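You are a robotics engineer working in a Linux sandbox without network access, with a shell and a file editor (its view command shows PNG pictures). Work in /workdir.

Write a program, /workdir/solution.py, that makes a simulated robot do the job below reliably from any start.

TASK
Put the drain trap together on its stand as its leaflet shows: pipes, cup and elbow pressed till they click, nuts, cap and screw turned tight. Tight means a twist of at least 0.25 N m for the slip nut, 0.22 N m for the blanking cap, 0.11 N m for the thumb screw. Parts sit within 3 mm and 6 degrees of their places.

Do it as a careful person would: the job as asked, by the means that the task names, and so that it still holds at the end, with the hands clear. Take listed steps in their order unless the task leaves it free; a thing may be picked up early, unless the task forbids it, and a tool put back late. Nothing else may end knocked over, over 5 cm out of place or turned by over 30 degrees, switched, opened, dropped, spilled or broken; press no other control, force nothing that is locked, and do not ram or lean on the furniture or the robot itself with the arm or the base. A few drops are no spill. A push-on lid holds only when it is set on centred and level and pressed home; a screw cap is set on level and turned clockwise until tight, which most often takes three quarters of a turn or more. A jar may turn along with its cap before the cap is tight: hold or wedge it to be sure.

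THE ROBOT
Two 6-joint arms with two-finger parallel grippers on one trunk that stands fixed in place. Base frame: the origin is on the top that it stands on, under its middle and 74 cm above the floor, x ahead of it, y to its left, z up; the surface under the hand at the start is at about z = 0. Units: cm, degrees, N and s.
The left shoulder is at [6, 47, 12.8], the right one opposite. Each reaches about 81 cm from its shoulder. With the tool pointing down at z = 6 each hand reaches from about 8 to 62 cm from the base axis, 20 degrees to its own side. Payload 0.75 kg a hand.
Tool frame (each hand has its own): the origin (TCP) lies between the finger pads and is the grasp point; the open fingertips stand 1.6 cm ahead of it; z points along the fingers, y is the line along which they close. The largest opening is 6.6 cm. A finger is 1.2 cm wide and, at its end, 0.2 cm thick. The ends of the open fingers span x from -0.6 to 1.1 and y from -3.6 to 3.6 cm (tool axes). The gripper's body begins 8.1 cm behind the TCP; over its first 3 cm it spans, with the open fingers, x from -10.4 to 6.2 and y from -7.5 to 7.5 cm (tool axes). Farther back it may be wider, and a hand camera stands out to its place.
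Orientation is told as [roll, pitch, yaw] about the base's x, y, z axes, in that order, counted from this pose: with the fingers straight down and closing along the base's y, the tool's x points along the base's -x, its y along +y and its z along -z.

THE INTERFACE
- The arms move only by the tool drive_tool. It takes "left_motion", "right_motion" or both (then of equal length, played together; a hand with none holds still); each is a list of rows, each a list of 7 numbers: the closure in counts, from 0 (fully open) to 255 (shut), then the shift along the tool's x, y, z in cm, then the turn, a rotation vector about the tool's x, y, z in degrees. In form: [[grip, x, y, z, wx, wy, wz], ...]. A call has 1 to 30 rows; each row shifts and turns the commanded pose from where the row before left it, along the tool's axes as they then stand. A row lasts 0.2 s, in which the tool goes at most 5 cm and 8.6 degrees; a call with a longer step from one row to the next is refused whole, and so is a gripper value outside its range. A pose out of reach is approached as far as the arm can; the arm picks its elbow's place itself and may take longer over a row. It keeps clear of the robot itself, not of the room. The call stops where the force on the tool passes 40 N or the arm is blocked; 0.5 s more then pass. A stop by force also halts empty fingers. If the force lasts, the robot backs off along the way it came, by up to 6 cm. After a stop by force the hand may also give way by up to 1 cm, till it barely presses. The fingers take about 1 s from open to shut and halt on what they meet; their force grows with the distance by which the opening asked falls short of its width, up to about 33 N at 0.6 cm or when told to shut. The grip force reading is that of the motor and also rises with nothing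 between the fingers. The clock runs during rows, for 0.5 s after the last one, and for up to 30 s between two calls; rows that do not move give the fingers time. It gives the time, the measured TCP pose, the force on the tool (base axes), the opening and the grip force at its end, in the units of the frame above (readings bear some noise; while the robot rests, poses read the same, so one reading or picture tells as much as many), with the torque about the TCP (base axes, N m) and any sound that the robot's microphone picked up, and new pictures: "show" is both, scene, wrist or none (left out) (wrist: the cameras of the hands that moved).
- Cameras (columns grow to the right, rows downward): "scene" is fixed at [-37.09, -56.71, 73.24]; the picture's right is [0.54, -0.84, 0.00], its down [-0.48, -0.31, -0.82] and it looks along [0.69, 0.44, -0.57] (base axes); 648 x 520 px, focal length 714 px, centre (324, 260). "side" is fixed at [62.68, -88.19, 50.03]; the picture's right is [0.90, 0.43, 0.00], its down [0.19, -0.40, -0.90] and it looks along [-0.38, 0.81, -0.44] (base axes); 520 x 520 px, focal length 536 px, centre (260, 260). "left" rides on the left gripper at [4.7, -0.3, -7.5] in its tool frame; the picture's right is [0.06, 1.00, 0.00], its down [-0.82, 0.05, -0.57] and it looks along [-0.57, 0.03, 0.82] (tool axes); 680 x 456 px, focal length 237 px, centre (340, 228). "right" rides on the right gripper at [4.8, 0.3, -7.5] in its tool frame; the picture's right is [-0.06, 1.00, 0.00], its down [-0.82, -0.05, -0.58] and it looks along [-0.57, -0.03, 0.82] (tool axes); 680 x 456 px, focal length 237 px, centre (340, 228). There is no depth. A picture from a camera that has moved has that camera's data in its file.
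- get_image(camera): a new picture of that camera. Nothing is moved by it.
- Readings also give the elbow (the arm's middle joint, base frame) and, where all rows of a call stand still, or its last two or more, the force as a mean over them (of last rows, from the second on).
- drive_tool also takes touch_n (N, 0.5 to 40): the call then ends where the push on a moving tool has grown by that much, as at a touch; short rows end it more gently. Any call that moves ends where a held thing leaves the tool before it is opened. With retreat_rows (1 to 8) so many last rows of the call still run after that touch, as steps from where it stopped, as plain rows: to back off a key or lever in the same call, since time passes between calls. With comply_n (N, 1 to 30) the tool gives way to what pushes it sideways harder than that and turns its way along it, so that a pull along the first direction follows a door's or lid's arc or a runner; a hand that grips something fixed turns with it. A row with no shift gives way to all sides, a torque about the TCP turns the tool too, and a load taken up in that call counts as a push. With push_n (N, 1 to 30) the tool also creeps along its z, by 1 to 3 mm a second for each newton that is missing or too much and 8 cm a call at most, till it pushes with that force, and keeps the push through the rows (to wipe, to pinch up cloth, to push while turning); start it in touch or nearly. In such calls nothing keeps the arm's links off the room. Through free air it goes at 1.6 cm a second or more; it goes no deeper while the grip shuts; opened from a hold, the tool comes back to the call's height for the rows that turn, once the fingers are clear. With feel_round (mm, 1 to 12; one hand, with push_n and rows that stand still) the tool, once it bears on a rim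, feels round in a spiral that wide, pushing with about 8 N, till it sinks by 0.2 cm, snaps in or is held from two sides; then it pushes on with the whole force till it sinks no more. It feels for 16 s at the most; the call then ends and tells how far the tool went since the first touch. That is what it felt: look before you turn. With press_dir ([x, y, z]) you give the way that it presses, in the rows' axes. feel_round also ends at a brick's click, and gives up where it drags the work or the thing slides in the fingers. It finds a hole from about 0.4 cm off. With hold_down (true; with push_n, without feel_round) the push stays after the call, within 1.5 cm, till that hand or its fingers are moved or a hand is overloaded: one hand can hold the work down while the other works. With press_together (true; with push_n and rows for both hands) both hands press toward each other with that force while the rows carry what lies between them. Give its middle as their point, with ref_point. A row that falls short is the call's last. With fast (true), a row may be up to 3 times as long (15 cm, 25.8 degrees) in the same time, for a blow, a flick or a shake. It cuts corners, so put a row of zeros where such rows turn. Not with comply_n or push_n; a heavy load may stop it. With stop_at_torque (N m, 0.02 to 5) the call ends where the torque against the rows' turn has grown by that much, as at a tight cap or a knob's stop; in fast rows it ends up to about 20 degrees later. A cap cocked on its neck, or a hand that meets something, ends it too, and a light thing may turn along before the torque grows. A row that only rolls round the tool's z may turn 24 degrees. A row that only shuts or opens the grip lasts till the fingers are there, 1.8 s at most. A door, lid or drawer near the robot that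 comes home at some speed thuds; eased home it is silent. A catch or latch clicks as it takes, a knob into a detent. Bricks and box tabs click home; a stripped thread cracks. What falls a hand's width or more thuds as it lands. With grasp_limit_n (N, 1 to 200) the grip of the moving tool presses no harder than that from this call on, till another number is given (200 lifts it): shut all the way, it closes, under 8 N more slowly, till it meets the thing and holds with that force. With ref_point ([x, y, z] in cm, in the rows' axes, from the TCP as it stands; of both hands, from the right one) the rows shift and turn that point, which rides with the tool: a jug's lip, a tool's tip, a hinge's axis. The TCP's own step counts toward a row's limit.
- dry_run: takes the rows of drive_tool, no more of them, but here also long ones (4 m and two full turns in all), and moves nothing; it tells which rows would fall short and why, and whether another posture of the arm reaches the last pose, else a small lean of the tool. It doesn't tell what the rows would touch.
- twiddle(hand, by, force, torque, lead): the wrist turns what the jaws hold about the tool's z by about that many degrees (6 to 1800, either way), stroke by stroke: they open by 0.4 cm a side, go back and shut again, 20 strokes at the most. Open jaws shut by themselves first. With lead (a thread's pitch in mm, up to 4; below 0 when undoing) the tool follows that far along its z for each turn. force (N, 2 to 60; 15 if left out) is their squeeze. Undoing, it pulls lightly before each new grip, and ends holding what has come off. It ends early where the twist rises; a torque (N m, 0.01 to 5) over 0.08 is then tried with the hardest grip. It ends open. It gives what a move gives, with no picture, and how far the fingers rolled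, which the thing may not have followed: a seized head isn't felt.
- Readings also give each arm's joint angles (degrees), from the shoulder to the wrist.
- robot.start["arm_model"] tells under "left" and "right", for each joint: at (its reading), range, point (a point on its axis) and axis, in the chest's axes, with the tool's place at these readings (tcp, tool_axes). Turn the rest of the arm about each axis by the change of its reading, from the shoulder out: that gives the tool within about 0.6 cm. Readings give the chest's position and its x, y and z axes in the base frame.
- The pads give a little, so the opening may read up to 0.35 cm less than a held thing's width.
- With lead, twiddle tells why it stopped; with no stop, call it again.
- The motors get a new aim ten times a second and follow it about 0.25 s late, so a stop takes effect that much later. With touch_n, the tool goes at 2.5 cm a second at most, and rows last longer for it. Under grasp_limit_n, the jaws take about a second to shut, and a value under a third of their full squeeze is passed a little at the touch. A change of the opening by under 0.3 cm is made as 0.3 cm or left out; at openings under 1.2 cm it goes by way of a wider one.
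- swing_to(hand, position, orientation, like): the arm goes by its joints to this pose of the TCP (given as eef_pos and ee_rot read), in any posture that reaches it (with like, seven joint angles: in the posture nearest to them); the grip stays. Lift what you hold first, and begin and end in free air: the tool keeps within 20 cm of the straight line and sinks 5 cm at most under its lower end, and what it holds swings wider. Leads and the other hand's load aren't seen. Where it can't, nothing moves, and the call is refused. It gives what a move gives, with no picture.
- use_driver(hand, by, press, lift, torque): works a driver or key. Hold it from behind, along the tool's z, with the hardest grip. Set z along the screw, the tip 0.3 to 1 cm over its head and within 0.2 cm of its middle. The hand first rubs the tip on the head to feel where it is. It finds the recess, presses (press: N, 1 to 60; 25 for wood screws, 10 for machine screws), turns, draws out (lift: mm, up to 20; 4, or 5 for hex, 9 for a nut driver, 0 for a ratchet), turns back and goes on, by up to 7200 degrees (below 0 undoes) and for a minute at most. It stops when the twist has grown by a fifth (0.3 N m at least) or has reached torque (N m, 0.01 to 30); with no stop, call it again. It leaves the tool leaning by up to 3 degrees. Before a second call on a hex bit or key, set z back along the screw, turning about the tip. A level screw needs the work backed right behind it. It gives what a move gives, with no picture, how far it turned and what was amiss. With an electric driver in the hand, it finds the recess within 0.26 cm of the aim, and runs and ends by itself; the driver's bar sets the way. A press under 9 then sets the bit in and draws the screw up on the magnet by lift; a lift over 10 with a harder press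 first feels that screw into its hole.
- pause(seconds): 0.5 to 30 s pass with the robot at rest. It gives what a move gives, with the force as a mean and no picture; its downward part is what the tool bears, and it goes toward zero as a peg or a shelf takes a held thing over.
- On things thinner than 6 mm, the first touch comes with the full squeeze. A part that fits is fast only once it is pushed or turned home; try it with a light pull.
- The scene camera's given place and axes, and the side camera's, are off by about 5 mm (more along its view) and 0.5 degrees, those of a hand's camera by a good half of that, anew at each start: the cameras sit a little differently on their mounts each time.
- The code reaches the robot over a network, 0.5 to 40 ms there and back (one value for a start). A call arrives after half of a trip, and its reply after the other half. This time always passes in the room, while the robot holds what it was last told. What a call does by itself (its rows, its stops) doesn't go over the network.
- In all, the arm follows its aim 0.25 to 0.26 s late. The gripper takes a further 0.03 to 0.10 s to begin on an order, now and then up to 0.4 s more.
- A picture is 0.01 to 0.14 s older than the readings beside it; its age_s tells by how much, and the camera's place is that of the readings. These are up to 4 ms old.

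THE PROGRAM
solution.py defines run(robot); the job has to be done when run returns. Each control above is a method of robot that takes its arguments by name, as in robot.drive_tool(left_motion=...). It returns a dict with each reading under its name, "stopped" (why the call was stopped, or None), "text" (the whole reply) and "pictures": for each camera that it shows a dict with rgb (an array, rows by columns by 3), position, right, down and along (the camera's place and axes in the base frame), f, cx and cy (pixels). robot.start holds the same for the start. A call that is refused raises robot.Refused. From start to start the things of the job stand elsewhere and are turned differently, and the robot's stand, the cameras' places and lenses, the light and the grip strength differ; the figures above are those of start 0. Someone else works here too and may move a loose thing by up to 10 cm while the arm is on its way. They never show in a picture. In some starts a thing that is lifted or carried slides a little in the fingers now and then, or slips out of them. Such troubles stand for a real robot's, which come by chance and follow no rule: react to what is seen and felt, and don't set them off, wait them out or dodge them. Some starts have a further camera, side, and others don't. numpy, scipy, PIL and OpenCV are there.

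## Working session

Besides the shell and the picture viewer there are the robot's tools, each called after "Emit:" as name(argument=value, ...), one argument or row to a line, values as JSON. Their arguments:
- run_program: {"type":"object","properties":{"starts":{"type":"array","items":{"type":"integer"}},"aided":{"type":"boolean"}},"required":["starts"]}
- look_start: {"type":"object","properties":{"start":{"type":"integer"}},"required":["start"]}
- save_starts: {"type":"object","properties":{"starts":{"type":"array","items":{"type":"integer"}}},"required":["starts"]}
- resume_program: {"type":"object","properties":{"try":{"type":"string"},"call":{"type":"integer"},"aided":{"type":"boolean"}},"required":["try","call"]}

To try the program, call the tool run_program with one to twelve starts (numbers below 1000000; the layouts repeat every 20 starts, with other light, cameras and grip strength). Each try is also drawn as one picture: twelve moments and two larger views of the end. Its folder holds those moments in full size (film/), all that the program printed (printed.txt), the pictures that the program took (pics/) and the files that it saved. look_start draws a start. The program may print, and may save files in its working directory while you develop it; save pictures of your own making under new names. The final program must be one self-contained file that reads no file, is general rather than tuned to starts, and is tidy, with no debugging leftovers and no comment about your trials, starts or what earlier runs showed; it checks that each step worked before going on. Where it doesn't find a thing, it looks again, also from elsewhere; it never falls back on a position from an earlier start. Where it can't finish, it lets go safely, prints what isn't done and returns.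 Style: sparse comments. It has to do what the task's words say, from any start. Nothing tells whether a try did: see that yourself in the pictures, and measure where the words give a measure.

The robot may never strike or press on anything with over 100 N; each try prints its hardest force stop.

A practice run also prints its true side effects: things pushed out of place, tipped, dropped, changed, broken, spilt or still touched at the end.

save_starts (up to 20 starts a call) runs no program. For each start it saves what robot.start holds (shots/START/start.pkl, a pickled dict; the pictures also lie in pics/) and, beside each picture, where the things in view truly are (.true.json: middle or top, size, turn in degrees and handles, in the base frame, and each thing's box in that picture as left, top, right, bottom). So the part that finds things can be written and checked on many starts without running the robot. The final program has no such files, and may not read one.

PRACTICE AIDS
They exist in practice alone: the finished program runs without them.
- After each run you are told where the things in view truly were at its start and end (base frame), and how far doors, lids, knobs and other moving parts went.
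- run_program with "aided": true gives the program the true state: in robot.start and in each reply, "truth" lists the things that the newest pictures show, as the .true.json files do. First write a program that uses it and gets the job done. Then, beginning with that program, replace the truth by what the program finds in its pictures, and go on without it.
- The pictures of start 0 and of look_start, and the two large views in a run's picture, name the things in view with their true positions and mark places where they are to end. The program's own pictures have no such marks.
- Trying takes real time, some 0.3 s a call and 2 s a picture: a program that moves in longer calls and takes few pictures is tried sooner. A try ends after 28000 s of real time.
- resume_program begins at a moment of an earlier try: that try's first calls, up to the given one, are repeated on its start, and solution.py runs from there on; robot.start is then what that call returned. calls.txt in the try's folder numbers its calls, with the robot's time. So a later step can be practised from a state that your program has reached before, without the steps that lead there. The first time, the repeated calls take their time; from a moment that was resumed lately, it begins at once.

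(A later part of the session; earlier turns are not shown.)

```bash
cd /workdir; cat src/h_cell.py src/j_plan.py
```

```text
# ---------------------------------------------------------------- both arms in the room

LINK = [Lathe([(0, -4), (r, -3), (r, n + 3), (0, n + 4)]) for r, n in ((3.8, 30.6), (3.6, 30.0))]


class Cell:
    """The arms, the parts and what is known of their places."""

    def __init__(self, robot):
        self.robot, self.parts = robot, make_parts()
        self.ears, self.landmarks, self.host = Ears(), LANDMARKS, None
        self.arms = [Arm(robot, hand, self.ears) for hand in HANDS]
        self.rng = np.random.default_rng(1)
        self.fixed = LANDMARKS + SCREENS + ROOM

    def other(self, arm):
        return self.arms[arm is self.arms[0]]

    def find_stand(self):
        pegged = [solid for name, T in PEGGED for solid in next(part for part in self.parts if part.name == name).solids(T)]
        pictures = self.robot.start["pictures"]
        for attempt in range(4):
            views = [View(pictures[name]) for name in (("scene",), ("scene", "side"), HANDS, ("scene",))[attempt] if name in pictures]
            wide = 1 + attempt // 2
            fit = max((search(views, lambda view, T: view.edges(place_all(LANDMARKS + pegged, T), (), 6.0),
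                              pose((31 + x, y, 0), turns(2, yaw * DEG)), spread((2.5, 2.5, 0.4), (0.4, 0.4, 2)), 2500, 1)
                       for x in range(-9 * wide, 9 * wide + 1, 6) for y in range(-12 * wide, 12 * wide + 1, 6)
                       for yaw in ((0,) if attempt < 3 else (-12, -6, 6, 12))), key=lambda fit: fit.score)
            if fit.score > 0.45:
                break
            pictures = {name: self.robot.get_image(camera=name)["pictures"][name] for name in pictures}
        else:
            raise Trouble("the trap's stand is not in view")
        yaw = math.atan2(fit.T[1, 0], fit.T[0, 0])
        base = inv(pose(fit.T[:3, 3] * [1, 1, 0], turns(2, yaw)))
        feet = [rod(arm.shoulder * [1, 1, 0], arm.shoulder * [1, 1, 0.2], 11) for arm in self.arms]
        self.fixed = self.fixed + place([rod((0, 0, 0), (0, 0, 12), 7), rod((0, 0, 6), (-22, 0, 60), 4)] + feet, base)
        for arm in self.arms:
            arm.state[0], arm.state[6:9] = -yaw, apply(base, arm.shoulder)
            arm.learn_mount(pictures[arm.name])
            self.look(arm, pictures[arm.name])

    def arm_solids(self, arm, joints=None):
        joints = arm.joints if joints is None else joints
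        _, elbow, wrist, _ = chain(arm.state[6:9], joints)
        tool = arm.forward(joints)
        links = [(link, pose(a, align(EZ, b - a))) for link, a, b in zip(LINK, (arm.state[6:9], elbow), (elbow, wrist))]
        return links + hand_solids(tool, arm.gap) + (arm.held.solids(tool @ arm.held.in_hand) if arm.held else [])

    def part_solids(self, but=()):
        held = [arm.held for arm in self.arms]
        return [solid for part in self.parts if part.T is not None and part not in but and part not in held for solid in part.solids()]

    def obstacles(self, arm=None, but=()):
        return self.fixed + self.part_solids(but) + (self.arm_solids(self.other(arm)) if arm else [])

    def free(self, arm, joints, solids, gap=None, loaded=True):
        """The clearance of the arm, and of what it holds, for each set of joint angles."""
        centres, radii = hand_balls(max(arm.gap, OPEN * (1 - arm.grip / 255)) if gap is None else gap)
        if arm.held and loaded:
            skin = apply(arm.held.in_hand, arm.held.skin)
            centres, radii = np.vstack([centres, skin]), np.r_[radii, np.full(len(skin), 0.1)]
        T, elbow, wrist, _ = chain(arm.state[6:9], joints)
        s = np.linspace(0.17, 1, 6)[:, None]
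        links = np.concatenate([wrist[:, None] + s * (elbow - wrist)[:, None], elbow[:, None] + s[:3] * (arm.state[6:9] - elbow)[:, None]], 1)
        return clearance(solids, np.concatenate([spread_over(T @ arm.tip(), centres), links], 1), np.r_[radii, np.full(9, 5.0)])

    def look(self, arm, picture=None):
        known = [part for part in self.parts if part.done or (part.placed and part is self.host)]
        others = self.arm_solids(self.other(arm))
        scene = self.landmarks + [solid for part in known for solid in part.solids()], SCREENS + self.part_solids(known) + others
        view = arm.look(*scene, picture)
        if 0 < view.sure < 0.35:
            before = arm.state, arm.doubt
            arm.loosen(5)
            again = arm.look(*scene, view.picture)
            if again.sure > max(view.sure + 0.12, 0.42):
                note("relocked", view.sure, again.sure, arm.state[6:9] - before[0][6:9])
                view = again
            else:
                arm.state, arm.doubt = before
        view.arm, view.hidden_by, view.wood = arm, others, arm.wood
        return view

    def route(self, arm, goal, solids, margin=1.5):
        """Joint angles to go by, so that the arm gets to the goal clear of everything."""
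        start = arm.joints
        ends = [(arm.forward(j), min(margin, float(self.free(arm, j[None], solids)[0]) - 0.15)) for j in (start, goal)]

        def passable(a, b):
            joints = np.linspace(a, b, int(np.abs((b - a) * [55, 55, 50, 25, 25, 12]).sum() / 2.0) + 3)
            T = arm.forward(joints)
            need = margin
            for end, least in ends:
                way = np.linalg.norm(T[:, :3, 3] - end[:3, 3], axis=1) + 5 * np.linalg.norm(T[:, :3, :3] - end[:3, :3], axis=(1, 2))
                need = np.minimum(need, least + 0.2 * np.maximum(way - 1, 0))
            return all((self.free(arm, joints[k], solids) >= need[k]).all() for k in (slice(2, None, 5), slice(None)) if len(joints[k]))

        if passable(start, goal):
            return [goal]
        before, after = [(start, [])], [(goal, [goal])]
        for k in range(70):
            for tree, rival in ((before, after), (after, before)):
                if k < 5:
                    node, way = tree[0] if k < 2 else tree[-1]
                    via = arm.inverse(arm.within_reach(shifted(arm.forward(tree[0][0]), (4, 9, 15, 22, 30)[k] * EZ)))
                else:
                    node, way = tree[self.rng.integers(len(tree))]
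                    via = node + self.rng.uniform(0, 0.7, 6) * (rival[-1][0] - node) + self.rng.normal(size=6) * [0.15, 0.15, 0.2, 0.3, 0.3, 0.4]
                if arm.room(via) < 0 or via[4] < 0.2 or not passable(node, via):
                    continue
                way = way + [via] if tree is before else [via] + way
                tree.append((via, way))
                for far, rest in sorted(rival, key=lambda entry: norm(entry[0] - via))[:6]:
                    if passable(via, far):
                        path = [start] + (way + rest if tree is before else rest + way)
                        for i in range(len(path) - 2, 0, -1):
                            if passable(path[i - 1], path[i + 1]):
                                del path[i]
                        return path[1:]
        raise Trouble("no free way for the %s arm" % arm.name)

    def travel(self, arm, T, but=(), more=()):
        arm.fix_aim()
        goal, arm.slack = arm.inverse(T), 0.5 * arm.slack
        if arm.room(goal) < -3 * DEG:
            raise Trouble("out of reach")
        path, was = [], arm.joints
        for via in self.route(arm, goal, self.obstacles(arm, but) + list(more)):
            poses = arm.forward(np.linspace(was, via, 9))
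            way, turn = np.sum([apart(A, B) for A, B in zip(poses, poses[1:])], 0)
            path += list(was + eased(int(max(way / 2.8, turn / (5.5 * DEG))) + 2)[:, None] * (via - was))
            was = via
        reply = arm.follow(path, rest=1)
        if reply["stopped"]:
            raise Trouble("the %s arm was stopped on its way: %s" % (arm.name, reply["stopped"]))

    def sight(self, point, distance, ahead=(12, 42), unlike=(), more=(), arms=None):
        """A picture of a point from about that distance, by the empty hand that gets the best view of it."""
        count, best = 900, (np.inf,)
        solids, screens = self.obstacles() + list(more), LANDMARKS + SCREENS + self.part_solids([p for p in self.parts if not p.done])
        for arm in arms or [arm for arm in self.arms if not arm.held]:
            a, b, tilt, forward = (self.rng.uniform(*span, count) * DEG for span in ((-180, 180), (-180, 180), (0, 40), ahead))
            tools = np.tile(np.eye(4), (count, 1, 1))
            tools[:, :3, :3] = R = turns(2, a) @ turns(1, tilt) @ turns(2, b) @ DOWN
            rays = R[:, :, 2] * np.cos(forward)[:, None] - R[:, :, 0] * np.sin(forward)[:, None]
            far = distance * (1 + self.rng.uniform(0, 1, count) ** 2)
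            tools[:, :3, 3] = point - far[:, None] * rays - R @ arm.mount[:3, 3]
            joints = arm.inverse(tools)
            room = np.minimum(arm.room(joints), joints[:, 4] - 0.3)
            cost = (3 * np.log(far / distance) + 3 * (np.arccos(-rays[:, 2]) - 0.5) ** 2 + np.exp(-np.maximum(room, 0) / (8 * DEG))
                    + 0.35 * np.linalg.norm((joints - arm.joints) * [2, 2, 2, 1, 1, 0.6], axis=1))
            for view in unlike:
                cost += np.exp((rays @ unit(point - view.eye) - 1) / 0.1)
            cost[(room < 2 * DEG) | (tools[:, 2, 3] < 6)] = np.inf
            spots = point + np.array([(0, 0, 0), (2, 2, 0), (2, -2, 0), (-2, 2, 0), (-2, -2, 0)]) * distance / 15
            for k in np.argsort(cost):
                if cost[k] < best[0] and self.free(arm, joints[k:k + 1], solids, OPEN)[0] > 1.7:
                    eye = point - far[k] * rays[k]
                    value = cost[k] + 0.7 * (cast(screens, eye, spots - eye) < 0.8).sum()
                    if value < best[0]:
                        best = value, arm, tools[k]
        if len(best) == 1:
            raise Trouble("no hand gets a view")
        _, arm, T = best
        self.park(self.other(arm), more)
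        arm.grip = 0
        self.travel(arm, T, more=more)
        return self.look(arm)

    def park(self, arm, more=()):
        T = pose(arm.state[6:9] + [25, -arm.side * 9, 13], turns(2, -arm.side * 0.5) @ DOWN)
        if apart(arm.tool, T)[0] > 3:
            self.travel(arm, T, more=more)


# ---------------------------------------------------------------- choosing grips

HAND_OVER, RELAY = 2.0, 3.5
SPREAD_OPEN = 1.5


def rate(cell, arm, tools, width, solids, worth=None, graze=0.0):
    """What tool poses cost for nearness to the joints' limits and to obstacles."""
    joints = arm.inverse(tools)
    room = np.minimum(arm.room(joints), joints[:, 4] - 0.25)
    cost = np.full(len(tools), np.inf)
    stretch = np.maximum(np.linalg.norm(tools[:, :3, 3] - WRIST * tools[:, :3, 2] - arm.state[6:9], axis=1) - 57, 0)
    use = (room > 0) & (True if worth is None else worth)
    for w in np.unique(width[use]):
        k = np.flatnonzero(use & (width == w))
        free = cell.free(arm, joints[k], solids, min(w, OPEN), False) + graze
        cost[k] = np.where(free > 0, 0.6 * np.exp(-free / 0.25) + 0.8 * np.exp(-room[k] / (8 * DEG)) + (stretch[k] / 2.2) ** 2, np.inf)
    return cost


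class Grips:
    """The ways to hold one part: tool poses in its frame, and what each costs from there to its seat."""

    def __init__(self, cell, part):
        self.cell, self.part = cell, part
        G = np.array([F @ pose((0, 0, 0.5 * abs(math.sin(tilt)) * bool(part.sink)), DOWN @ turns(1, tilt)) @ pose((0.11 * (0.1 - depth) - 0.12, 0, -depth))
                      for F, _, depth in part.holds for tilt in part.tilts])
        width = np.repeat([w for _, w, _ in part.holds], len(part.tilts))
        balls = np.array([[apply(T @ pose((0, 0, -back)), hand_balls(w + 0.5)[0]) for back in np.arange(6) * 0.6] for T, w in zip(G, width)])
        fits = clearance(part.solids(np.eye(4)), balls, hand_balls(0)[1]).min(1) > -0.02
        self.G, self.width = G[fits], width[fits]
        self.shallow = np.repeat([2 * max(depth - part.holds[0][2], 0) for _, _, depth in part.holds], len(part.tilts))[fits]
        self.spun = np.array([pose(R=turns(2, a)) for a in part.spins])
        self.outlook = {arm: self.seat_costs(arm, self.G, self.width).min(1) + self.shallow for arm in cell.arms}
        self.fitter = min(cell.arms, key=lambda arm: self.outlook[arm].min())
        self.relay = RELAY + self.outlook[self.fitter].min()
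        for _ in range(0 if part.sink else 2):
            self.outlook = {arm: np.minimum(self.outlook[arm], self.via(self.outlook[cell.other(arm)], self.outlook[arm])) for arm in cell.arms}

    def seat_costs(self, arm, G, width):
        """For each grip and spin, the cost of taking the part down onto its seat."""
        part, solids = self.part, self.cell.obstacles(but=[self.part])
        tools = (shifted(part.seat, (part.start + 0.25) * EZ) @ self.spun @ G[:, None]).reshape(-1, 4, 4)
        width, tilt = np.repeat(width, len(self.spun)), np.arccos(np.clip(-tools[:, 2, 2], -1, 1))
        cost = np.where(tilt < part.lean, 3.4 * tilt + 2.5 * (tilt / part.lean) ** 2, np.inf)
        if part.kind == "push":
            cost += np.linalg.norm(spread_over(tools, 0.8 * EZ[None])[:, 0, :2] - part.seat[:2, 3], axis=1) ** 2
        if part.slender and part.torque:
            cost += 0.25 * (arm.inverse(tools)[:, 5] - LIMITS[5, 0])
        for share, T, lenient in ((1, tools, 5 * DEG), (0.5, shifted(tools, (part.lift - part.start) * EZ), 8 * DEG)):
            for k in np.flatnonzero(np.isfinite(cost)):
                leaned = arm.leaned(T[k])
                T[k], cost[k] = leaned, cost[k] + (apart(leaned, T[k])[1] / lenient) ** 2 * (1 if part.slender and part.torque else 3)
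            cost += share * rate(self.cell, arm, T, width + 0.8, solids, cost < 14)
        return cost.reshape(len(G), -1)

    def meeting(self, G, width, among=slice(None)):
        """For a hand that holds the part by G, the cost of the other hand's coming to each grip and spin."""
        solids = hand_solids(G, width) + hand_solids(G, min(width + 1, OPEN))[-2:]
        grips, widths = self.G[among], self.width[among]
        cost = np.empty((len(grips), len(self.spun)))
        for w in np.unique(widths):
            centres, radii = hand_balls(min(w + SPREAD_OPEN, OPEN))
            tools = (self.spun @ grips[widths == w][:, None]).reshape(-1, 4, 4)
            free = clearance(solids, spread_over(tools, centres), radii, 1.5).reshape(-1, len(self.spun))
            cost[widths == w] = np.where(free > 0.25, HAND_OVER + 1.5 * np.exp(-free / 0.5), np.inf)
        return cost

    def via(self, onward, beaten):
        """For each grip, the cost of passing the part on to the other hand and of what that has left to do."""
        best = np.argsort(onward)[:6]
        return self.shallow + [(self.meeting(G, width, best).min(1) + onward[best]).min() if onward.min() + HAND_OVER < rival else np.inf
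                               for G, width, rival in zip(self.G, self.width, beaten)]

    def pick(self, arms, shun=()):
        """The best arm, grip and opening for taking the part from where it lies."""
        part, best = self.part, (np.inf,)
        grips = (self.spun @ self.G[:, None]).reshape(-1, 4, 4)
        tools, width = part.T @ grips, np.repeat(self.width, len(self.spun))
        lean, slant = np.arccos(np.clip(-tools[:, 2, 2], -1, 1)), np.abs(tools[:, 2, 1])
        solids = self.cell.obstacles(but=[part])
        for arm in arms:
            onward = np.minimum(np.repeat(self.outlook[arm], len(self.spun)), self.relay + 0.5 if part.T[2, 2] > 0.5 and len(arms) > 1 else 30)
            for spare, graze, penalty in ((SPREAD_OPEN, 0, 0), (0.8, 0, 0.8), (0.6, 0.3, 8)):
                cost = rate(self.cell, arm, tools, width + spare, solids, (lean < 62 * DEG) & (slant < 0.62) & (onward + penalty < best[0]), graze)
                cost += 0.5 * rate(self.cell, arm, tools @ pose((0, 0, -5)), width + spare, solids, np.isfinite(cost))
                cost += 0.5 * rate(self.cell, arm, tools, width - 0.3, solids, np.isfinite(cost), graze)
                cost += onward + penalty + 0.7 * lean ** 2 + 1.5 * slant
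                if part.sink and part.T[2, 3] > 1.7:    # on its peg a ring rocks, except where the bar bears it
                    cost += 0.5 * np.abs(spread_over(tools, 1.5 * EZ[None])[:, 0, 0] - part.T[0, 3])
                for hand, T in shun:
                    cost += 2.0 * (hand is arm) * np.exp(-np.linalg.norm(tools[:, :3, :3] - T[:3, :3], axis=(1, 2)) ** 2 / 0.3)
                k = int(np.argmin(cost))
                if cost[k] < best[0]:
                    best = cost[k], arm, grips[k], width[k], min(width[k] + spare, OPEN)
        if not np.isfinite(best[0]):
            raise Trouble("no grip reaches the " + part.name)
        return best[1:]

    def exchange(self, giver):
        """Where the giver is to hold the part, and the grip by which the other hand takes it."""
        cell, taker, held = self.cell, self.cell.other(giver), inv(self.part.in_hand)
        cost = self.meeting(held, giver.gap + 0.15) + np.minimum(self.outlook[taker], 30)[:, None]
        count = 2000
        places = np.tile(np.eye(4), (count, 1, 1))
        places[:, :3, :3] = turns(2, cell.rng.uniform(-4, 4, count)) @ turns(1, np.arccos(cell.rng.uniform(0, 1, count))) @ turns(2, cell.rng.uniform(-4, 4, count)) @ DOWN
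        middle = (giver.state[7] + taker.state[7]) / 2
        places[:, :3, 3] = cell.rng.uniform((-15, middle - 12, 7), (12, middle + 12, 18), (count, 3))
        solids, best = cell.obstacles(but=[self.part]), (np.inf,)
        giving = rate(self.cell, giver, places, np.full(count, giver.gap), solids) + 0.12 * places[:, 2, 3]
        giving += 0.5 * rate(self.cell, giver, places @ pose((0, 0, -6)), np.full(count, giver.gap + 1), solids, np.isfinite(giving))
        giving[clearance(solids, spread_over(places @ self.part.in_hand, self.part.skin[::3]), far=3.0) < 2.5] = np.inf
        cost += cell.rng.uniform(0, 0.3, cost.shape)
        for tried, k in enumerate(np.argsort(cost, axis=None)[:150]):
            i, j = np.unravel_index(k, cost.shape)
            if cost[i, j] + giving.min() + 0.05 * tried >= best[0]:
                break
            G, width = self.spun[j] @ self.G[i], np.full(count, self.width[i] + SPREAD_OPEN)
            tools = places @ self.part.in_hand @ G
            total = cost[i, j] + giving + rate(self.cell, taker, tools, width, solids, np.isfinite(giving))
            total += 0.5 * rate(self.cell, taker, tools @ pose((0, 0, -6)), width, solids, np.isfinite(total))
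            for n in np.argsort(total)[:4]:
                if total[n] < best[0] and cell.free(taker, taker.inverse(tools[n][None] @ pose((0, 0, -6))), cell.arm_solids(giver, giver.inverse(places[n])))[0] > 1:
                    best = total[n], places[n], G, self.width[i]
        note("exchange", best[0], tried)
        if not np.isfinite(best[0]):
            raise Trouble("the %s cannot be passed to the other hand" % self.part.name)
        return best[1:]

    def free_spot(self, arm, taker=None):
        """The tool pose in which this hand can set the held part down on free, level ground, and how the part will lie."""
        cell, part, count = self.cell, self.part, 3000
        flat = [R for R in postures(part) if wobble(part, pose((10, 20, resting(part, R, (10, 20))), R)) < 0.1 and R[2, 2] > -0.7]
        rests = np.tile(np.eye(4), (count, 1, 1))
        rests[:, :3, :3] = turns(2, cell.rng.uniform(-4, 4, count)) @ np.array(flat)[cell.rng.integers(len(flat), size=count)] @ self.spun[
            cell.rng.integers(len(self.spun), size=count), :3, :3]
        rests[:, :2, 3] = xy = cell.rng.uniform((-18, -25), (16, 25), (count, 2))
        around = ground(xy[:, None] + (part.size + 0.7) * np.array([(1, 1), (1, -1), (-1, 1), (-1, -1)]))
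        places, lean, way = rests.copy(), cell.rng.choice([0, 0, 12, 25], count) * DEG, turns(2, cell.rng.uniform(-4, 4, count))
        places[:, :3, :3] = way @ turns(1, lean) @ np.swapaxes(way, 1, 2) @ rests[:, :3, :3]
        for T in (rests, places):
            T[:, 2, 3] = around[:, 0] - (T[:, 2, :3] @ part.skin.T).min(1)
        solids, tools = cell.obstacles(but=[part]), places @ inv(part.in_hand)
        drop = np.maximum(around[:, 0] - spread_over(tools, hand_balls(arm.gap + 1.3)[0])[:, :, 2].min(1), 0)
        tools = shifted(tools, drop[:, None] * EZ)
        room = clearance([solid for solid in solids if solid[0] not in (BOARD, TABLE)], spread_over(places, part.skin[::2]), far=3.0)
        width, level = np.full(count, arm.gap + 1.3), np.ptp(around, axis=1) == 0
        cost = rate(cell, arm, shifted(tools, 0.3 * EZ), width, solids, level & (room > 1.2) & (drop < 1.5) & (tools[:, 2, 2] < -0.3))
        cost += rate(cell, arm, shifted(tools, 3 * EZ), width, solids, np.isfinite(cost)) + 3 * drop + 8 * lean + 2 * np.maximum(tools[:, 2, 2] + 0.7, 0)
        cost += 0.3 * (3 - room) + 0.7 * (around[:, 0] == 0) + (rests[:, 2, 2] < 0.9) * (part.half < 2.5) + 0.02 * np.abs(xy[:, 1])
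        if taker:
            cost += (np.maximum(np.linalg.norm(xy - taker.state[6:8], axis=1) - 53.5, 0) / 1.7) ** 2
        if not np.isfinite(cost.min()):
            raise Trouble("there is no free spot for the " + part.name)
        return tools[np.argmin(cost)], rests[np.argmin(cost)]
```

```bash
cd /workdir; cat src/k_handle.py src/f_parts.py src/e_kin.py src/d_hand.py
```

```text
# ---------------------------------------------------------------- taking, passing and carrying parts

class Handler(Finder):
    def watch(self, arm, part, doubt):
        """Looks for a part that is not in this hand, near where it should be."""
        view = self.prepare(self.look(arm))
        blockers = SCREENS + STAND + self.part_solids([part]) + hand_solids(self.other(arm).tool, self.other(arm).gap)
        fit = search([view], edges_for(part.shapes, blockers), part.T, doubt, 1200, 3)
        fit.view = view
        note("watch", arm.name, part.name, view, fit, untwist(fit.T @ inv(part.T), part.T[:3, 3]))
        return fit

    def confirm(self, part, fit):
        """Makes sure that a loose part still lies as it did."""
        view, scene = fit.view, LANDMARKS + SCREENS + ROOM + self.part_solids([part])
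        merit = evidence(part, fit, view, scene)
        rival = locate(part, [view], guesses(part, view, fit.T[:2, 3])[:8], scene)
        note("confirm", merit, rival.merit if rival else 0)
        if rival and rival.merit > max(1.25 * merit + 3, 5) and not alike(part, rival.T, fit.T, 3):
            part.T = rival.T
        elif fit.score < (0.4 if merit < 1 else 0.2):
            part.T = None
        elif not alike(part, fit.T, part.T, 5):
            part.T = fit.T
        else:
            return
        raise Trouble("the %s does not lie as it did" % part.name)

    def grab(self, arm, part, G, width, opening, squeeze):
        """Comes to the part along the fingers, watching it, and closes on it."""
        passed, arm.opening, arm.grip = self.other(arm).held is part, opening, counts(opening)
        ready = arm.leaned(part.T @ G @ pose((0, 0, -5.5)))
        self.travel(arm, ready)
        arm.settle(ready, 0.3, tries=2)
        first = spread(0.4, 5) if passed else spread((0.2, 0.2, 0.35), 2) if part.placed else spread((0.5, 0.5, 0.2), 5)
        for back, doubt in ((2.4, first), (0, spread(0.15, 2))):
            fit = self.watch(arm, part, doubt * (0.15 if part.placed and part.slender else 1))
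            if not passed and not part.placed:
                self.confirm(part, fit)
            if fit.score > 0.2:
                part.T = pose(fit.T[:3, 3]) if part.placed else fit.T
            elif back and not (part.placed and part.slender):
                raise Trouble("the %s is not to be seen" % part.name)
            arm.glide(arm.leaned(part.T @ G @ pose((0, 0, -back))), 1.0, rest=1)
            if back:
                arm.settle(arm.leaned(part.T @ G @ pose((0, 0, -back))), 0.3, tries=2)
        off = apart(arm.tool, part.T @ G)[0]
        if off < 0.8:
            off = arm.settle(arm.leaned(part.T @ G), 0.13, tries=3)
        if off > 0.5:
            raise Trouble("the hand is held off the " + part.name)
        tip = apply(part.T @ G, 1.56 * EZ)
        sink = part.sink or 0.2 * (part.kind == "ring" and not passed and tip[2] - ground(tip) < 0.25)
        if sink:
            arm.glide(shifted(part.T @ G, -sink * EZ), 0.3, rest=2, touching=True)
        if sink or part.placed:
            arm.relax()
        T = inv(arm.tool) @ part.T
        reply = arm.fingers(0, squeeze)
        note("grab", off, arm.gap, width, reply)
        if abs(arm.gap - width + 0.1) > min(0.6, 0.5 * width):
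            raise Trouble("the fingers missed the " + part.name)
        T[:3, :3] = align(T[:3, 2], T[:3, 2] * [1, 0, 1]) @ T[:3, :3] if abs(G[2, 1]) < 0.01 else T[:3, :3]
        T[1, 3] = inv(G)[1, 3]
        arm.hold(part, T)

    def check_hold(self, arm, trusting=False):
        """Measures how the part lies in the fingers, or with trusting only looks for a plain slide. Gives the picture."""
        part, view = arm.held, self.look(arm)
        T, R, scene = arm.tool @ part.in_hand, arm.tool[:3, :3], SCREENS + STAND + self.part_solids()
        edges_of, ring = edges_for(part.shapes, scene), part.kind == "ring"
        fit = search([view], edges_of, T, spread((0.2, 0.06, 0.2), (0.4, 1, 0.4) if ring else (1.5, 4, 1.5), R) * (0.04 if trusting else 1), 800, 3)
        slid = search([view], edges_of, T, spread((0.3, 0.1, 0.3), (3, 8, 3), R) if ring else spread((0.6, 0.1, 0.6), (4, 14, 4), R), 3000, 4)
        note("hold", arm.name, part.name, view, fit, untwist(inv(arm.tool) @ fit.T @ inv(part.in_hand), part.in_hand[:3, 3]), "wide", slid.score)
        if slid.score > fit.score + (0.13 if trusting else 0.08) and slid.count > 0.7 * fit.count:
            fit = slid
            note("slid", untwist(inv(arm.tool) @ fit.T @ inv(part.in_hand), part.in_hand[:3, 3]))
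        elif trusting and fit.score > 0.25:
            return view
        if fit.score < 0.35 and not ring:
            starts = [twist(np.r_[-back * R[:, 2], turn * DEG * R[:, 1]], apply(arm.tool, 0.9 * EZ)) @ T for turn in range(-40, 41, 20) for back in (0, 1.2)]
            fits = [fit] + [search([view], edges_of, start, spread((0.4, 0.1, 0.4), (3, 8, 3), R), 800, 2) for start in starts]
            merits = [evidence(part, other, view, scene) + 2 * (other is fit) for other in fits]
            fit = fits[int(np.argmax(merits))]
            note("swung", np.array(merits), fit, untwist(inv(arm.tool) @ fit.T @ inv(part.in_hand), part.in_hand[:3, 3]))
        if fit.score > 0.25:
            part.in_hand = inv(arm.tool) @ fit.T
        return view

    def pick(self, grips, arms):
        part = grips.part
        part.T, self.landmarks, self.host = upright_spin(part, part.T), LANDMARKS, None
        arm, G, width, opening = grips.pick(arms, part.tried)
        part.tried.append((arm, part.T @ G))
        self.park(self.other(arm))
        arm.loosen()
        self.grab(arm, part, G, width, opening, part.squeeze)
        arm.glide(arm.within_reach(shifted(arm.tool, 4.5 * EZ)), 1.0, rest=1)
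        self.check_hold(arm)
        part.tried.pop()
        return arm

    def hand_over(self, grips, giver):
        part, taker = grips.part, self.other(giver)
        T, G, width = grips.exchange(giver)
        self.travel(giver, T)
        self.check_hold(giver)
        part.T = giver.tool @ part.in_hand
        self.grab(taker, part, G, width, min(width + SPREAD_OPEN, OPEN), part.squeeze)
        giver.held = None
        self.let_go(giver, part, 1.2, 7)
        self.check_hold(taker)
        self.park(giver)
        return taker

    def let_go(self, arm, part, wider, back):
        """Opens the fingers and draws them back, at least till they are clear of the part."""
        arm.held, arm.opening = None, min(arm.gap + wider, OPEN)
        arm.fingers(arm.opening)
        tips = (apply(inv(arm.tool) @ part.T, part.skin) if part.T is not None else np.zeros((1, 3)))[:, 2].min()
        arm.glide(arm.leaned(arm.tool @ pose((0, 0, -min(max(back, 3.3 - tips), 9)))), 1.0, rest=1)

    def lay_down(self, grips, arm, taker=None):
        """Sets the held part down on a free spot, which the taker is to reach."""
        part, self.landmarks, self.host = arm.held, LANDMARKS, None
        self.park(self.other(arm))
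        for _ in range(3):
            (T, rest), before = grips.free_spot(arm, taker), part.in_hand
            self.travel(arm, arm.leaned(shifted(T, 3 * EZ)))
            self.check_hold(arm)
            if alike(part, before, part.in_hand, 2):
                break
        arm.glide(T, 0.5, rest=2)
        part.T = rest
        self.let_go(arm, part, 1.2, 5.5)
        part.T = self.watch(arm, part, spread((0.4, 0.4, 0.1), 4)).T

    def fetch(self, grips):
        """Takes the part up, into a hand that can bring it to its seat. Gives that arm and the part's pose there."""
        part = grips.part
        arm = next((arm for arm in self.arms if arm.held is part), None) or self.pick(grips, self.arms)
        for count in range(6):
            held, other = inv(part.in_hand), self.other(arm)
            cost = grips.seat_costs(arm, held[None], np.array([arm.gap + 0.1]))[0]
            passing = np.inf if part.sink else (grips.meeting(held, arm.gap + 0.15).min(1) + grips.outlook[other]).min()
            relay = grips.relay if (arm.tool @ part.in_hand)[2, 2] > 0.5 or np.isinf(passing) else np.inf
            note("options", cost.min(), passing, relay)
            if cost.min() < min(passing, relay) + 0.3 + 0.5 * count ** 2:
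                return arm, part.seat @ grips.spun[np.argmin(cost)]
            if passing < relay:
                arm = self.hand_over(grips, arm)
            else:
                self.lay_down(grips, arm, grips.fitter)
                arm = self.pick(grips, [grips.fitter])
        raise Trouble("no grip brings the %s to its place" % part.name)

    def withdraw(self, arm):
        """After a mishap: takes the hand clear of what it is near."""
        arm.relax()
        if arm.held and arm.held.placed:
            arm.held = None
        if not arm.held:
            arm.fingers(max(arm.opening, arm.gap))
        for way in ((arm.held.lift + 1) * EZ,) if arm.held else (-4 * arm.tool[:3, 2], 3 * EZ):
            near = self.free(arm, arm.joints[None], self.obstacles(arm) + (UNSEEN if any(part.T is None for part in self.parts) else []))[0] < 1.2
            goal = arm.leaned(shifted(arm.tool, way))
            if near and arm.room(arm.inverse(goal)) > -3 * DEG:
                arm.glide(goal, 0.8, rest=1)


# ---------------------------------------------------------------- the stand and the parts

BOARD_TOP = 0.9
INLET, OUTLET, BRANCH = np.array([0, 1.07, 10.95]), np.array([0, -7.46, 10.95]), np.array([0, 8.59, 9.48])
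BOARD = Box((-8, -34, 0), (18, 34, BOARD_TOP), 1, 0.3)
PLATE = Box((-5, -12, BOARD_TOP), (5, 12, 1.88), 1, 0.5)
SOCKET = [(0, -3.6, 0), (2.08, -3.6, 0), (2.08, -2.0, 0), (2.17, -2.0, 0.3), (2.17, -0.14), (2.06, 0, 0.4), (1.8, 0, 0.4),
          (1.64, -0.15), (1.64, -2.0, 0.4), (0, -2.0)]
SPOUT = [(0, -2.8, 0), (1.28, -2.8, 0), (1.28, -1.3, 0), (1.37, -1.25, 0), (1.37, -0.3, 0.3), (1.26, 0), (0.66, 0, 0.5),
         (0.66, 0.12, 0), (0.55, 0.23, 0.5), (0, 0.23)]
BEND = [(0, (INLET[1] + OUTLET[1]) / 2 + 4.265 * math.cos(a), 8.3 - 4.265 * math.sin(a)) for a in np.linspace(0, math.pi, 5)]
PIPEWORK = ([rod(a, b, 2.0) for a, b in zip(BEND, BEND[1:])] + [rod((0, 1, 5.6), (0, 9.4, 5.0), 1.2), rod((0, 8.6, 5), (0, 8.6, 7), 1.2),
            Box((-1.2, 7.2, 1.9), (1.2, 9.2, 4.2)), Box((-2.3, -4.6, 1.9), (2.3, -1.8, 3.6))])
MOUTHS = [Lathe(SOCKET, pose(INLET)), Lathe(SOCKET, pose(OUTLET)), Lathe(SPOUT, pose(BRANCH))]
HOLDER = Lathe([(0, 0.9, 0), (0.98, 0.9, 0.3), (0.98, 2.2, 0.5), (0, 2.2)], pose((13.55, 0.05, 0)))
PEGS = [shape for y, r, bar in ((28, 1.45, 2.2), (-28, 1.45, 2.2), (20, 1.72, 3.0), (-20, 0.5, 1.45))
        for shape in (rod((-3.5, y, 0.9), (-3.5, y, 2.1), r), Box((-4.1, y - bar, 0.9), (-2.9, y + bar, 1.8)))]
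LEAFLETS = Box((0, -64, -3), (12, 64, 29.8), at=pose((25.1, 0, 0), turns(1, math.atan(0.5))))
BASKET = Box((-10.2, -71, 0), (21.4, -44, 8.5))
TABLE, WALL = Box((-60, -120, -9), (60, 120, 0)), Box((-60, 64, 0), (60, 90, 120))
MOUTH_SOLIDS = place(MOUTHS, np.eye(4))
STAND = place([PLATE], np.eye(4)) + MOUTH_SOLIDS
LANDMARKS = place([BOARD, HOLDER], np.eye(4)) + STAND
SCREENS = place(PIPEWORK, np.eye(4))
ROOM = place(PEGS + [TABLE, WALL, LEAFLETS, BASKET, Box((-5, -66, 8), (16, -49, 12))], np.eye(4))


PEGGED = [(name, pose((-3.5, y, z))) for name, y, z in (("branch washer", -20, 2.0), ("pipe seal", 28, 2.1), ("pipe seal", -28, 2.1), ("waste gasket", 20, 2.0))]
UNSEEN = place([Box((-9, -46, 0), (27, 46, 6.5)), Box((-4, -12, 0), (4, 12, 13))], np.eye(4))


def ground(P):
    """The height of what bears a loose part, under points P."""
    x, y = P[..., 0], P[..., 1]
    z = np.where((np.abs(x - 5) < 13) & (np.abs(y) < 34), BOARD_TOP, 0)
    return np.maximum(np.where((np.abs(x) < 5) & (np.abs(y) < 12), 1.88, z), (x - 25.1) * 2)


class Part:
    """A part of the trap, with its frame at its middle and z up as it is fitted. Heights given here count from its foot.

    A hold is (height, width, depth of that spot in the fingers). The part is brought to its seat from the height
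    lift above it, would catch on a rim at the height rim, and is let go at the height start."""

    def __init__(self, name, colour, kind, outline, holds, seat, lift, start=0.0, torque=0.0, squeeze=200):
        self.name, self.colour, self.kind, self.lift, self.start = name, colour, kind, lift, start
        self.torque, self.squeeze = torque, squeeze
        self.half = max(p[1] for p in outline) / 2
        self.radius = max(p[0] for p in outline)
        self.size = math.hypot(self.radius, self.half)
        self.shapes = [Lathe(outline, pose((0, 0, -self.half)))]
        self.skin = self.shapes[0].skin(0.9)
        self.seat = pose(np.add(seat, (0, 0, self.half)))
        self.spins = np.arange(24) * 15 * DEG
        self.holds = [(pose((0, 0, height - self.half)), width, depth) for height, width, depth in holds]
        self.tilts, self.lean, self.sink = np.r_[-7, 7, np.arange(-165, 181, 15)] * DEG, 32 * DEG, 0.0
        self.T = self.in_hand = self.host = self.top = self.rim = None
        self.placed = self.clicked = self.done = self.slender = False
        self.leeway, self.tried = 0.6, []

    def finished(self):
        return self.done if self.kind in ("push", "thread") else self.placed

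    def solids(self, T=None):
        return place(self.shapes, self.T if T is None else T)


def ring(inner, outer, thick):
    return [(inner, 0, 0.3), (outer, 0, 0.5), (outer, thick), (inner, thick)]


def pipe(length):
    return [(1.12, 0), (1.47, 0, 0.5), (1.6, 0.15, 0.5), (1.6, length - 1.2), (1.34, length - 1.2, 0.5), (1.34, length), (1.12, length)]


def make_seal(mouth, length):
    """A seal is too soft to be held across; it is pinched by its wall."""
    seal = Part("pipe seal", "blue", "ring", ring(1.66, 2.05, 0.6), [], mouth, length - 1.2, length - 1.85)
    seal.holds = [(pose((0, y, 0.25)), 0.38, 1.56) for y in (-1.85, 1.85)]
    seal.tilts, seal.sink = np.array([-21, -14, -7, 0, 7, 14, 21]) * DEG, 0.45
    return seal


def make_gasket():
    gasket = Part("waste gasket", "black", "ring", ring(2.06, 2.87, 0.4), [], INLET + 9 * EZ, 1.5, 0.3, squeeze=12)
    gasket.holds = [(pose((0, y, 0.35)), 0.8, 1.56) for y in (-2.45, 2.45)]
    gasket.tilts, gasket.sink = np.arange(-12, 13, 6) * DEG, 0.55
    return gasket


def make_elbow():
    outline = [(0, 1.2), (1.4, 1.2, 0), (1.4, 0), (1.76, 0), (1.76, 2.05, 0.4), (1.76, 3.9, 0.5), (1.05, 4.6, 0.7), (0, 4.6)]
    elbow = Part("outlet elbow", "grey", "push", outline, [(3.0, 3.52, 0.6)], OUTLET + 3 * EZ, 2.2)
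    spout = pose((0, 0, 2.9 - elbow.half), align(EZ, EX))
    elbow.shapes.append(Lathe([(0, 1, 0), (1.5, 1, 0), (1.5, 3.22), (1.25, 3.22), (1.25, 1.9, 0), (0, 1.9)], spout))
    elbow.skin = np.vstack([shape.skin(0.9) for shape in elbow.shapes])
    spots = [(elbow.holds[0][0], 3.52, 0.6, 180), (pose((0, 0, 0.7 - elbow.half)), 3.52, 0.6, 30), (spout @ pose((0, 0, 2.7)), 3.0, 0.6, 30),
             (pose((0, 0, 0.45 - elbow.half)), 3.52, 0.95, 30), (spout @ pose((0, 0, 2.9)), 3.0, 0.95, 30)]
    elbow.holds = [(F @ pose(R=turns(2, a * DEG)), width, depth) for F, width, depth, step in spots for a in range(0, 360, step)]
    elbow.seat[:3, :3], elbow.spins = turns(2, -math.pi / 2), np.zeros(1)
    return elbow


def make_parts():
    nut = [(2.23, 0), (2.6, 0), (2.6, 1.97), (1.64, 1.97), (1.64, 1.7, 0.3), (2.23, 1.7, 0)]
    cap = [(0, 1.4), (1.42, 1.4, 0), (1.42, 0), (1.78, 0), (1.78, 1.75, 0.7), (1.65, 1.88, 0.5), (0, 1.88)]
    cup = [(0.34, 1.3, 0), (1.38, 1.3, 0), (1.38, 0), (1.79, 0), (1.79, 2.17, 0.3), (2.69, 2.17), (2.69, 4.0), (1.97, 4.0, 0.3), (2.0, 4.24, 0.5),
           (1.83, 4.24), (1.83, 2.7, 0.5), (0.34, 2.7)]
    flange = [(0.41, 0, 0.3), (1.655, 0), (1.655, 1.3, 0.3), (2.825, 1.3, 0.5), (2.825, 1.6), (1.505, 1.6), (1.505, 0.35, 0.3), (0.41, 0.35)]
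    dome = [(0, 3.3), (1.14, 3.3, 0), (1.14, 0), (1.45, 0, 0.4), (1.45, 1.38), (1.45, 3.15, 0.4), (1.45, 3.58), (1.26, 3.8), (0, 3.8)]
    screw = [(0, 0), (0.28, 0), (0.28, 1.08, 0.3), (0.6, 1.08), (0.6, 2.5, 0.3), (0.85, 2.5), (0.85, 4.1), (0, 4.1)]
    stacks = ((INLET, 8.2), (OUTLET, 6.2))
    parts = [Part("branch washer", "red", "ring", ring(0.73, 1.27, 0.4), [(0.2, 2.54, 1.1), (0.2, 2.54, 1.42)], BRANCH, 1.5, squeeze=5),
             Part("long pipe", "white", "push", pipe(8.2), [(z, 3.2, 0.6) for z in (6.0, 4.6, 3.0, 1.4)] + [(z, 3.2, 1.15) for z in (5.6, 1.6)], INLET - 2 * EZ, 3.0),
             Part("short pipe", "grey", "push", pipe(6.2), [(z, 3.2, 0.6) for z in (4.0, 2.7, 1.2)] + [(z, 3.2, 1.15) for z in (3.9, 1.2)], OUTLET - 2 * EZ, 3.0),
             Part("blanking cap", "black", "thread", cap, [(1.05, 3.5, 0.8), (1.3, 3.5, 1.1)], BRANCH - EZ, 2.6, 0.95, 0.22),
             *[make_seal(mouth, length) for mouth, length in stacks],
             *[Part("slip nut", "white", "thread", nut, [(1.1, 5.1, 0.8), (1.3, 5.1, 1.1)], mouth - 1.1 * EZ, length + 0.1, length - 4.5, 0.25) for mouth, length in stacks],
             Part("waste cup", "white", "push", cup, [(3.1, 5.34, 0.7), (1.0, 3.6, 0.7)], INLET + 5 * EZ, 2.2),
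             make_elbow(),
             make_gasket(),
             Part("waste flange", "metal", "lay", flange, [(1.45, 5.7, 1.1), (0.5, 3.36, 0.9)], INLET + 8.1 * EZ, 2.5, 0.4),
             Part("thumb screw", "brass", "thread", screw, [(3.4, 1.74, 0.9), (3.4, 1.74, 1.2), (1.8, 1.2, 1.25)], INLET + 7.35 * EZ, 2.1, 0.6, 0.11),
             Part("strainer dome", "metal", "lay", dome, [(2.8, 2.9, 0.7), (1.2, 2.9, 0.7), (2.6, 2.9, 1.15)], INLET + 8.4 * EZ, 4.0, 0.2)]
    for k, host in ((4, 1), (5, 2), (6, 1), (7, 2), (8, 1), (9, 2), (10, 8), (11, 8), (12, 11), (13, 11)):
        parts[k].host = parts[host]
    for k, top in ((1, 7.0), (2, 5.0), (8, 2.7), (9, 4.6), (11, 0.35), (12, 4.1), (13, 3.8)):
        parts[k].top = (top, 3.7, True) if k < 3 else (top, 0.5, False)
    for k, rim in ((1, 2.0), (2, 2.0), (8, 1.2), (9, 1.2), (10, None), (11, 1.15), (12, 1.05), (13, 1.3)):
        parts[k].rim, parts[k].lean = rim, (7 if k == 12 else 17) * DEG
    parts[1].slender = parts[2].slender = parts[12].slender = True
    parts[6].leeway = parts[7].leeway = 0.9
    for part in parts:
        grid = np.random.default_rng(0).uniform(-part.size, part.size, (20000, 3))
        part.balance = grid[clearance(part.solids(np.eye(4)), grid[:, None]) < 0].mean(0) * ((1, 0, 1) if len(part.spins) == 1 else EZ)
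    return parts


# ---------------------------------------------------------------- arm kinematics

UPPER, FORE, WRIST = np.array([5.955, 0, 30.0]), 30.0, 19.98
LIMITS = np.array([(-75, 75), (-100, 68), (20, 138), (-170, 170), (-102, 123), (-171, 171)]) * DEG
DOWN = np.diag([-1.0, 1.0, -1.0])


def turns(axis, a):
    """Rotation matrices about one coordinate axis for an array of angles."""
    a = np.asarray(a, float)
    R = np.zeros(a.shape + (3, 3))
    i, j = (axis + 1) % 3, (axis + 2) % 3
    R[..., axis, axis] = 1
    R[..., i, i] = R[..., j, j] = np.cos(a)
    R[..., j, i] = np.sin(a)
    R[..., i, j] = -R[..., j, i]
    return R


def chain(shoulder, q):
    """Tool poses, elbows, wrists and joint axes for joint angles q (..., 6)."""
    q = np.asarray(q, float)
    pan = turns(2, q[..., 0])
    fore = pan @ turns(1, q[..., 1] + q[..., 2])
    rolled = fore @ turns(2, q[..., 3])
    R = rolled @ turns(1, q[..., 4]) @ turns(2, q[..., 5])
    elbow = shoulder + pan @ turns(1, q[..., 1]) @ UPPER
    wrist = elbow + FORE * fore[..., 2]
    T = np.zeros(q.shape[:-1] + (4, 4))
    T[..., :3, :3], T[..., :3, 3], T[..., 3, 3] = R, wrist + WRIST * R[..., 2], 1
    axes = np.stack([pan[..., 2], pan[..., 1], pan[..., 1], fore[..., 2], rolled[..., 1], R[..., 2]], -2)
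    return T, elbow, wrist, axes


def levers(shoulder, q, ahead):
    """The torque on each joint of a unit force that lifts a point of the tool's axis."""
    T, elbow, wrist, axes = chain(shoulder, q)
    pivots = np.stack(np.broadcast_arrays(shoulder, shoulder, elbow, wrist, wrist, wrist), -2)
    return np.cross(axes, (T[..., :3, 3] + ahead * T[..., :3, 2])[..., None, :] - pivots)[..., 2]


def jacobian(shoulder, q):
    T, elbow, wrist, axes = chain(shoulder, q)
    levers = T[:3, 3] - np.array([shoulder, shoulder, elbow, wrist, wrist, wrist])
    return np.c_[np.cross(axes, levers), axes].T


def solve(shoulder, T, flip=False):
    """Joint angles for tool poses T (..., 4, 4); beyond reach the elbow comes out under its limit."""
    w = T[..., :3, 3] - WRIST * T[..., :3, 2] - shoulder
    r, upper, lean = np.hypot(w[..., 0], w[..., 1]), norm(UPPER), math.atan2(UPPER[0], UPPER[2])
    bend = np.arccos(np.clip((r * r + w[..., 2] ** 2 - upper ** 2 - FORE ** 2) / (2 * upper * FORE), -1, 1))
    q0 = np.arctan2(w[..., 1], w[..., 0])
    q1 = np.arctan2(r, w[..., 2]) - np.arctan2(FORE * np.sin(bend), upper + FORE * np.cos(bend)) - lean
    R = np.swapaxes(turns(2, q0) @ turns(1, q1 + bend + lean), -1, -2) @ T[..., :3, :3]
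    s = -1 if flip else 1
    return np.stack([q0, q1, bend + lean, np.arctan2(s * R[..., 1, 2], s * R[..., 0, 2]),
                     s * np.arccos(np.clip(R[..., 2, 2], -1, 1)), np.arctan2(s * R[..., 2, 1], -s * R[..., 2, 0])], -1)


# ---------------------------------------------------------------- the hand

# Points of one finger in tool axes, with y counted outward from its gripping face.
FINGER_EDGES = np.array([[(0.67, 0, 1.555), (0.0, 0, 1.535)], [(-0.18, 0.017, 1.26), (-2.37, 0.63, -4.77)],
                         [(0.96, -0.03, 1.49), (1.81, 1.84, -2.73)]])
FINGER_HULL = np.array([(0.85, 0, 1.58), (-0.15, 0, 1.55), (-2.7, 0.7, -5.7), (2.25, 2.4, -4.0), (1.95, 0.55, -3.85),
                        (2.55, 0.6, -5.9), (2.5, 7, -4.8), (-2.7, 7, -6.5)])


def finger_points(points, gap, side):
    return (points + [0, gap / 2, 0]) * [1, side, 1]


def finger_edges(view, T):
    X, tangent = [], []
    for side in (-1, 1):
        for (a, b), n in zip(finger_points(FINGER_EDGES, view.gap, side), (10, 40, 30)):
            X.append(np.linspace(a, b, n))
            tangent.append(np.tile(unit(b - a), (n, 1)))
    X = np.concatenate(X)
    return apply(T, X), np.concatenate(tangent) @ T[:3, :3].T, np.ones(len(X))


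def hand_view(picture, mount, tool, gap):
    view = View(picture, mount)
    for side in (-1, 1):
        hull = cv2.convexHull(np.rint(view.project(finger_points(FINGER_HULL, gap, side))[0]).astype(np.int32))
        cv2.fillConvexPoly(view.free, hull, 0)
        cv2.polylines(view.free, [hull], True, 0, 5)
    view.T = tool @ mount
    return view


# Sections of a finger: z, least and most x, least and most y.
SECTIONS = np.array([(1.56, -0.2, 0.85, 0, 0.2), (0.8, -0.45, 1.05, 0.03, 0.55), (0, -0.65, 1.25, 0.1, 0.85), (-1, -1, 1.45, 0.2, 1.3),
                     (-2, -1.4, 1.65, 0.3, 1.75), (-3.2, -1.8, 2.0, 0.4, 2.25), (-4.7, -2.4, 2.55, 0.55, 2.6), (-6.6, -2.4, 2.4, 0.55, 2.6)])
FINGER = np.array([(x, y, s[0]) for s in SECTIONS for x, y in ((s[1], s[3]), (s[2], s[3]), (s[1], s[4]), (s[2], s[4]),
                                                               ((s[1] + s[2]) / 2, s[4]))])
FINGER_SOLIDS = {side: Hull(FINGER * [1, side, 1]) for side in (-1, 1)}
BODY_SOLIDS = [Box((-2.3, -7.6, -10.6), (2.3, 7.6, -7.6)), Box((-3.6, -2.6, -22), (2.6, 2.6, -10.6)), Box((2.3, -0.8, -9.3), (6.3, 0.8, -7.2)),
               Box((-12.3, -2.3, -15), (-3.6, 2.3, -9.9))]
BODY_BALLS = np.array([(x, y, -9.1, 2.0) for x in (-0.7, 0.7) for y in (-6.2, -4, -2, 0, 2, 4, 6.2)] + [
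    (-9.2, 0, -12.4, 3.7), (-4.5, 0, -12.5, 2.4), (5.2, 0, -8.2, 1.3), (3.3, 0, -8.5, 1.1), (-0.7, 0, -12.5, 3.3), (0, 0, -16.5, 3.6),
    (0, 0, -20, 4.2)])


def hand_balls(gap):
    """Centres and radii, with a margin, of balls that cover the hand."""
    margin = 0.08 + 0.06 * (1.56 - FINGER[:, 2])
    return (np.vstack([finger_points(FINGER, gap, -1), finger_points(FINGER, gap, 1), BODY_BALLS[:, :3]]),
            np.r_[margin, margin, BODY_BALLS[:, 3] + 0.5])


def hand_solids(T, gap):
    return place(BODY_SOLIDS, T) + [(solid, T @ pose((0, side * gap / 2, 0))) for side, solid in FINGER_SOLIDS.items()]
```

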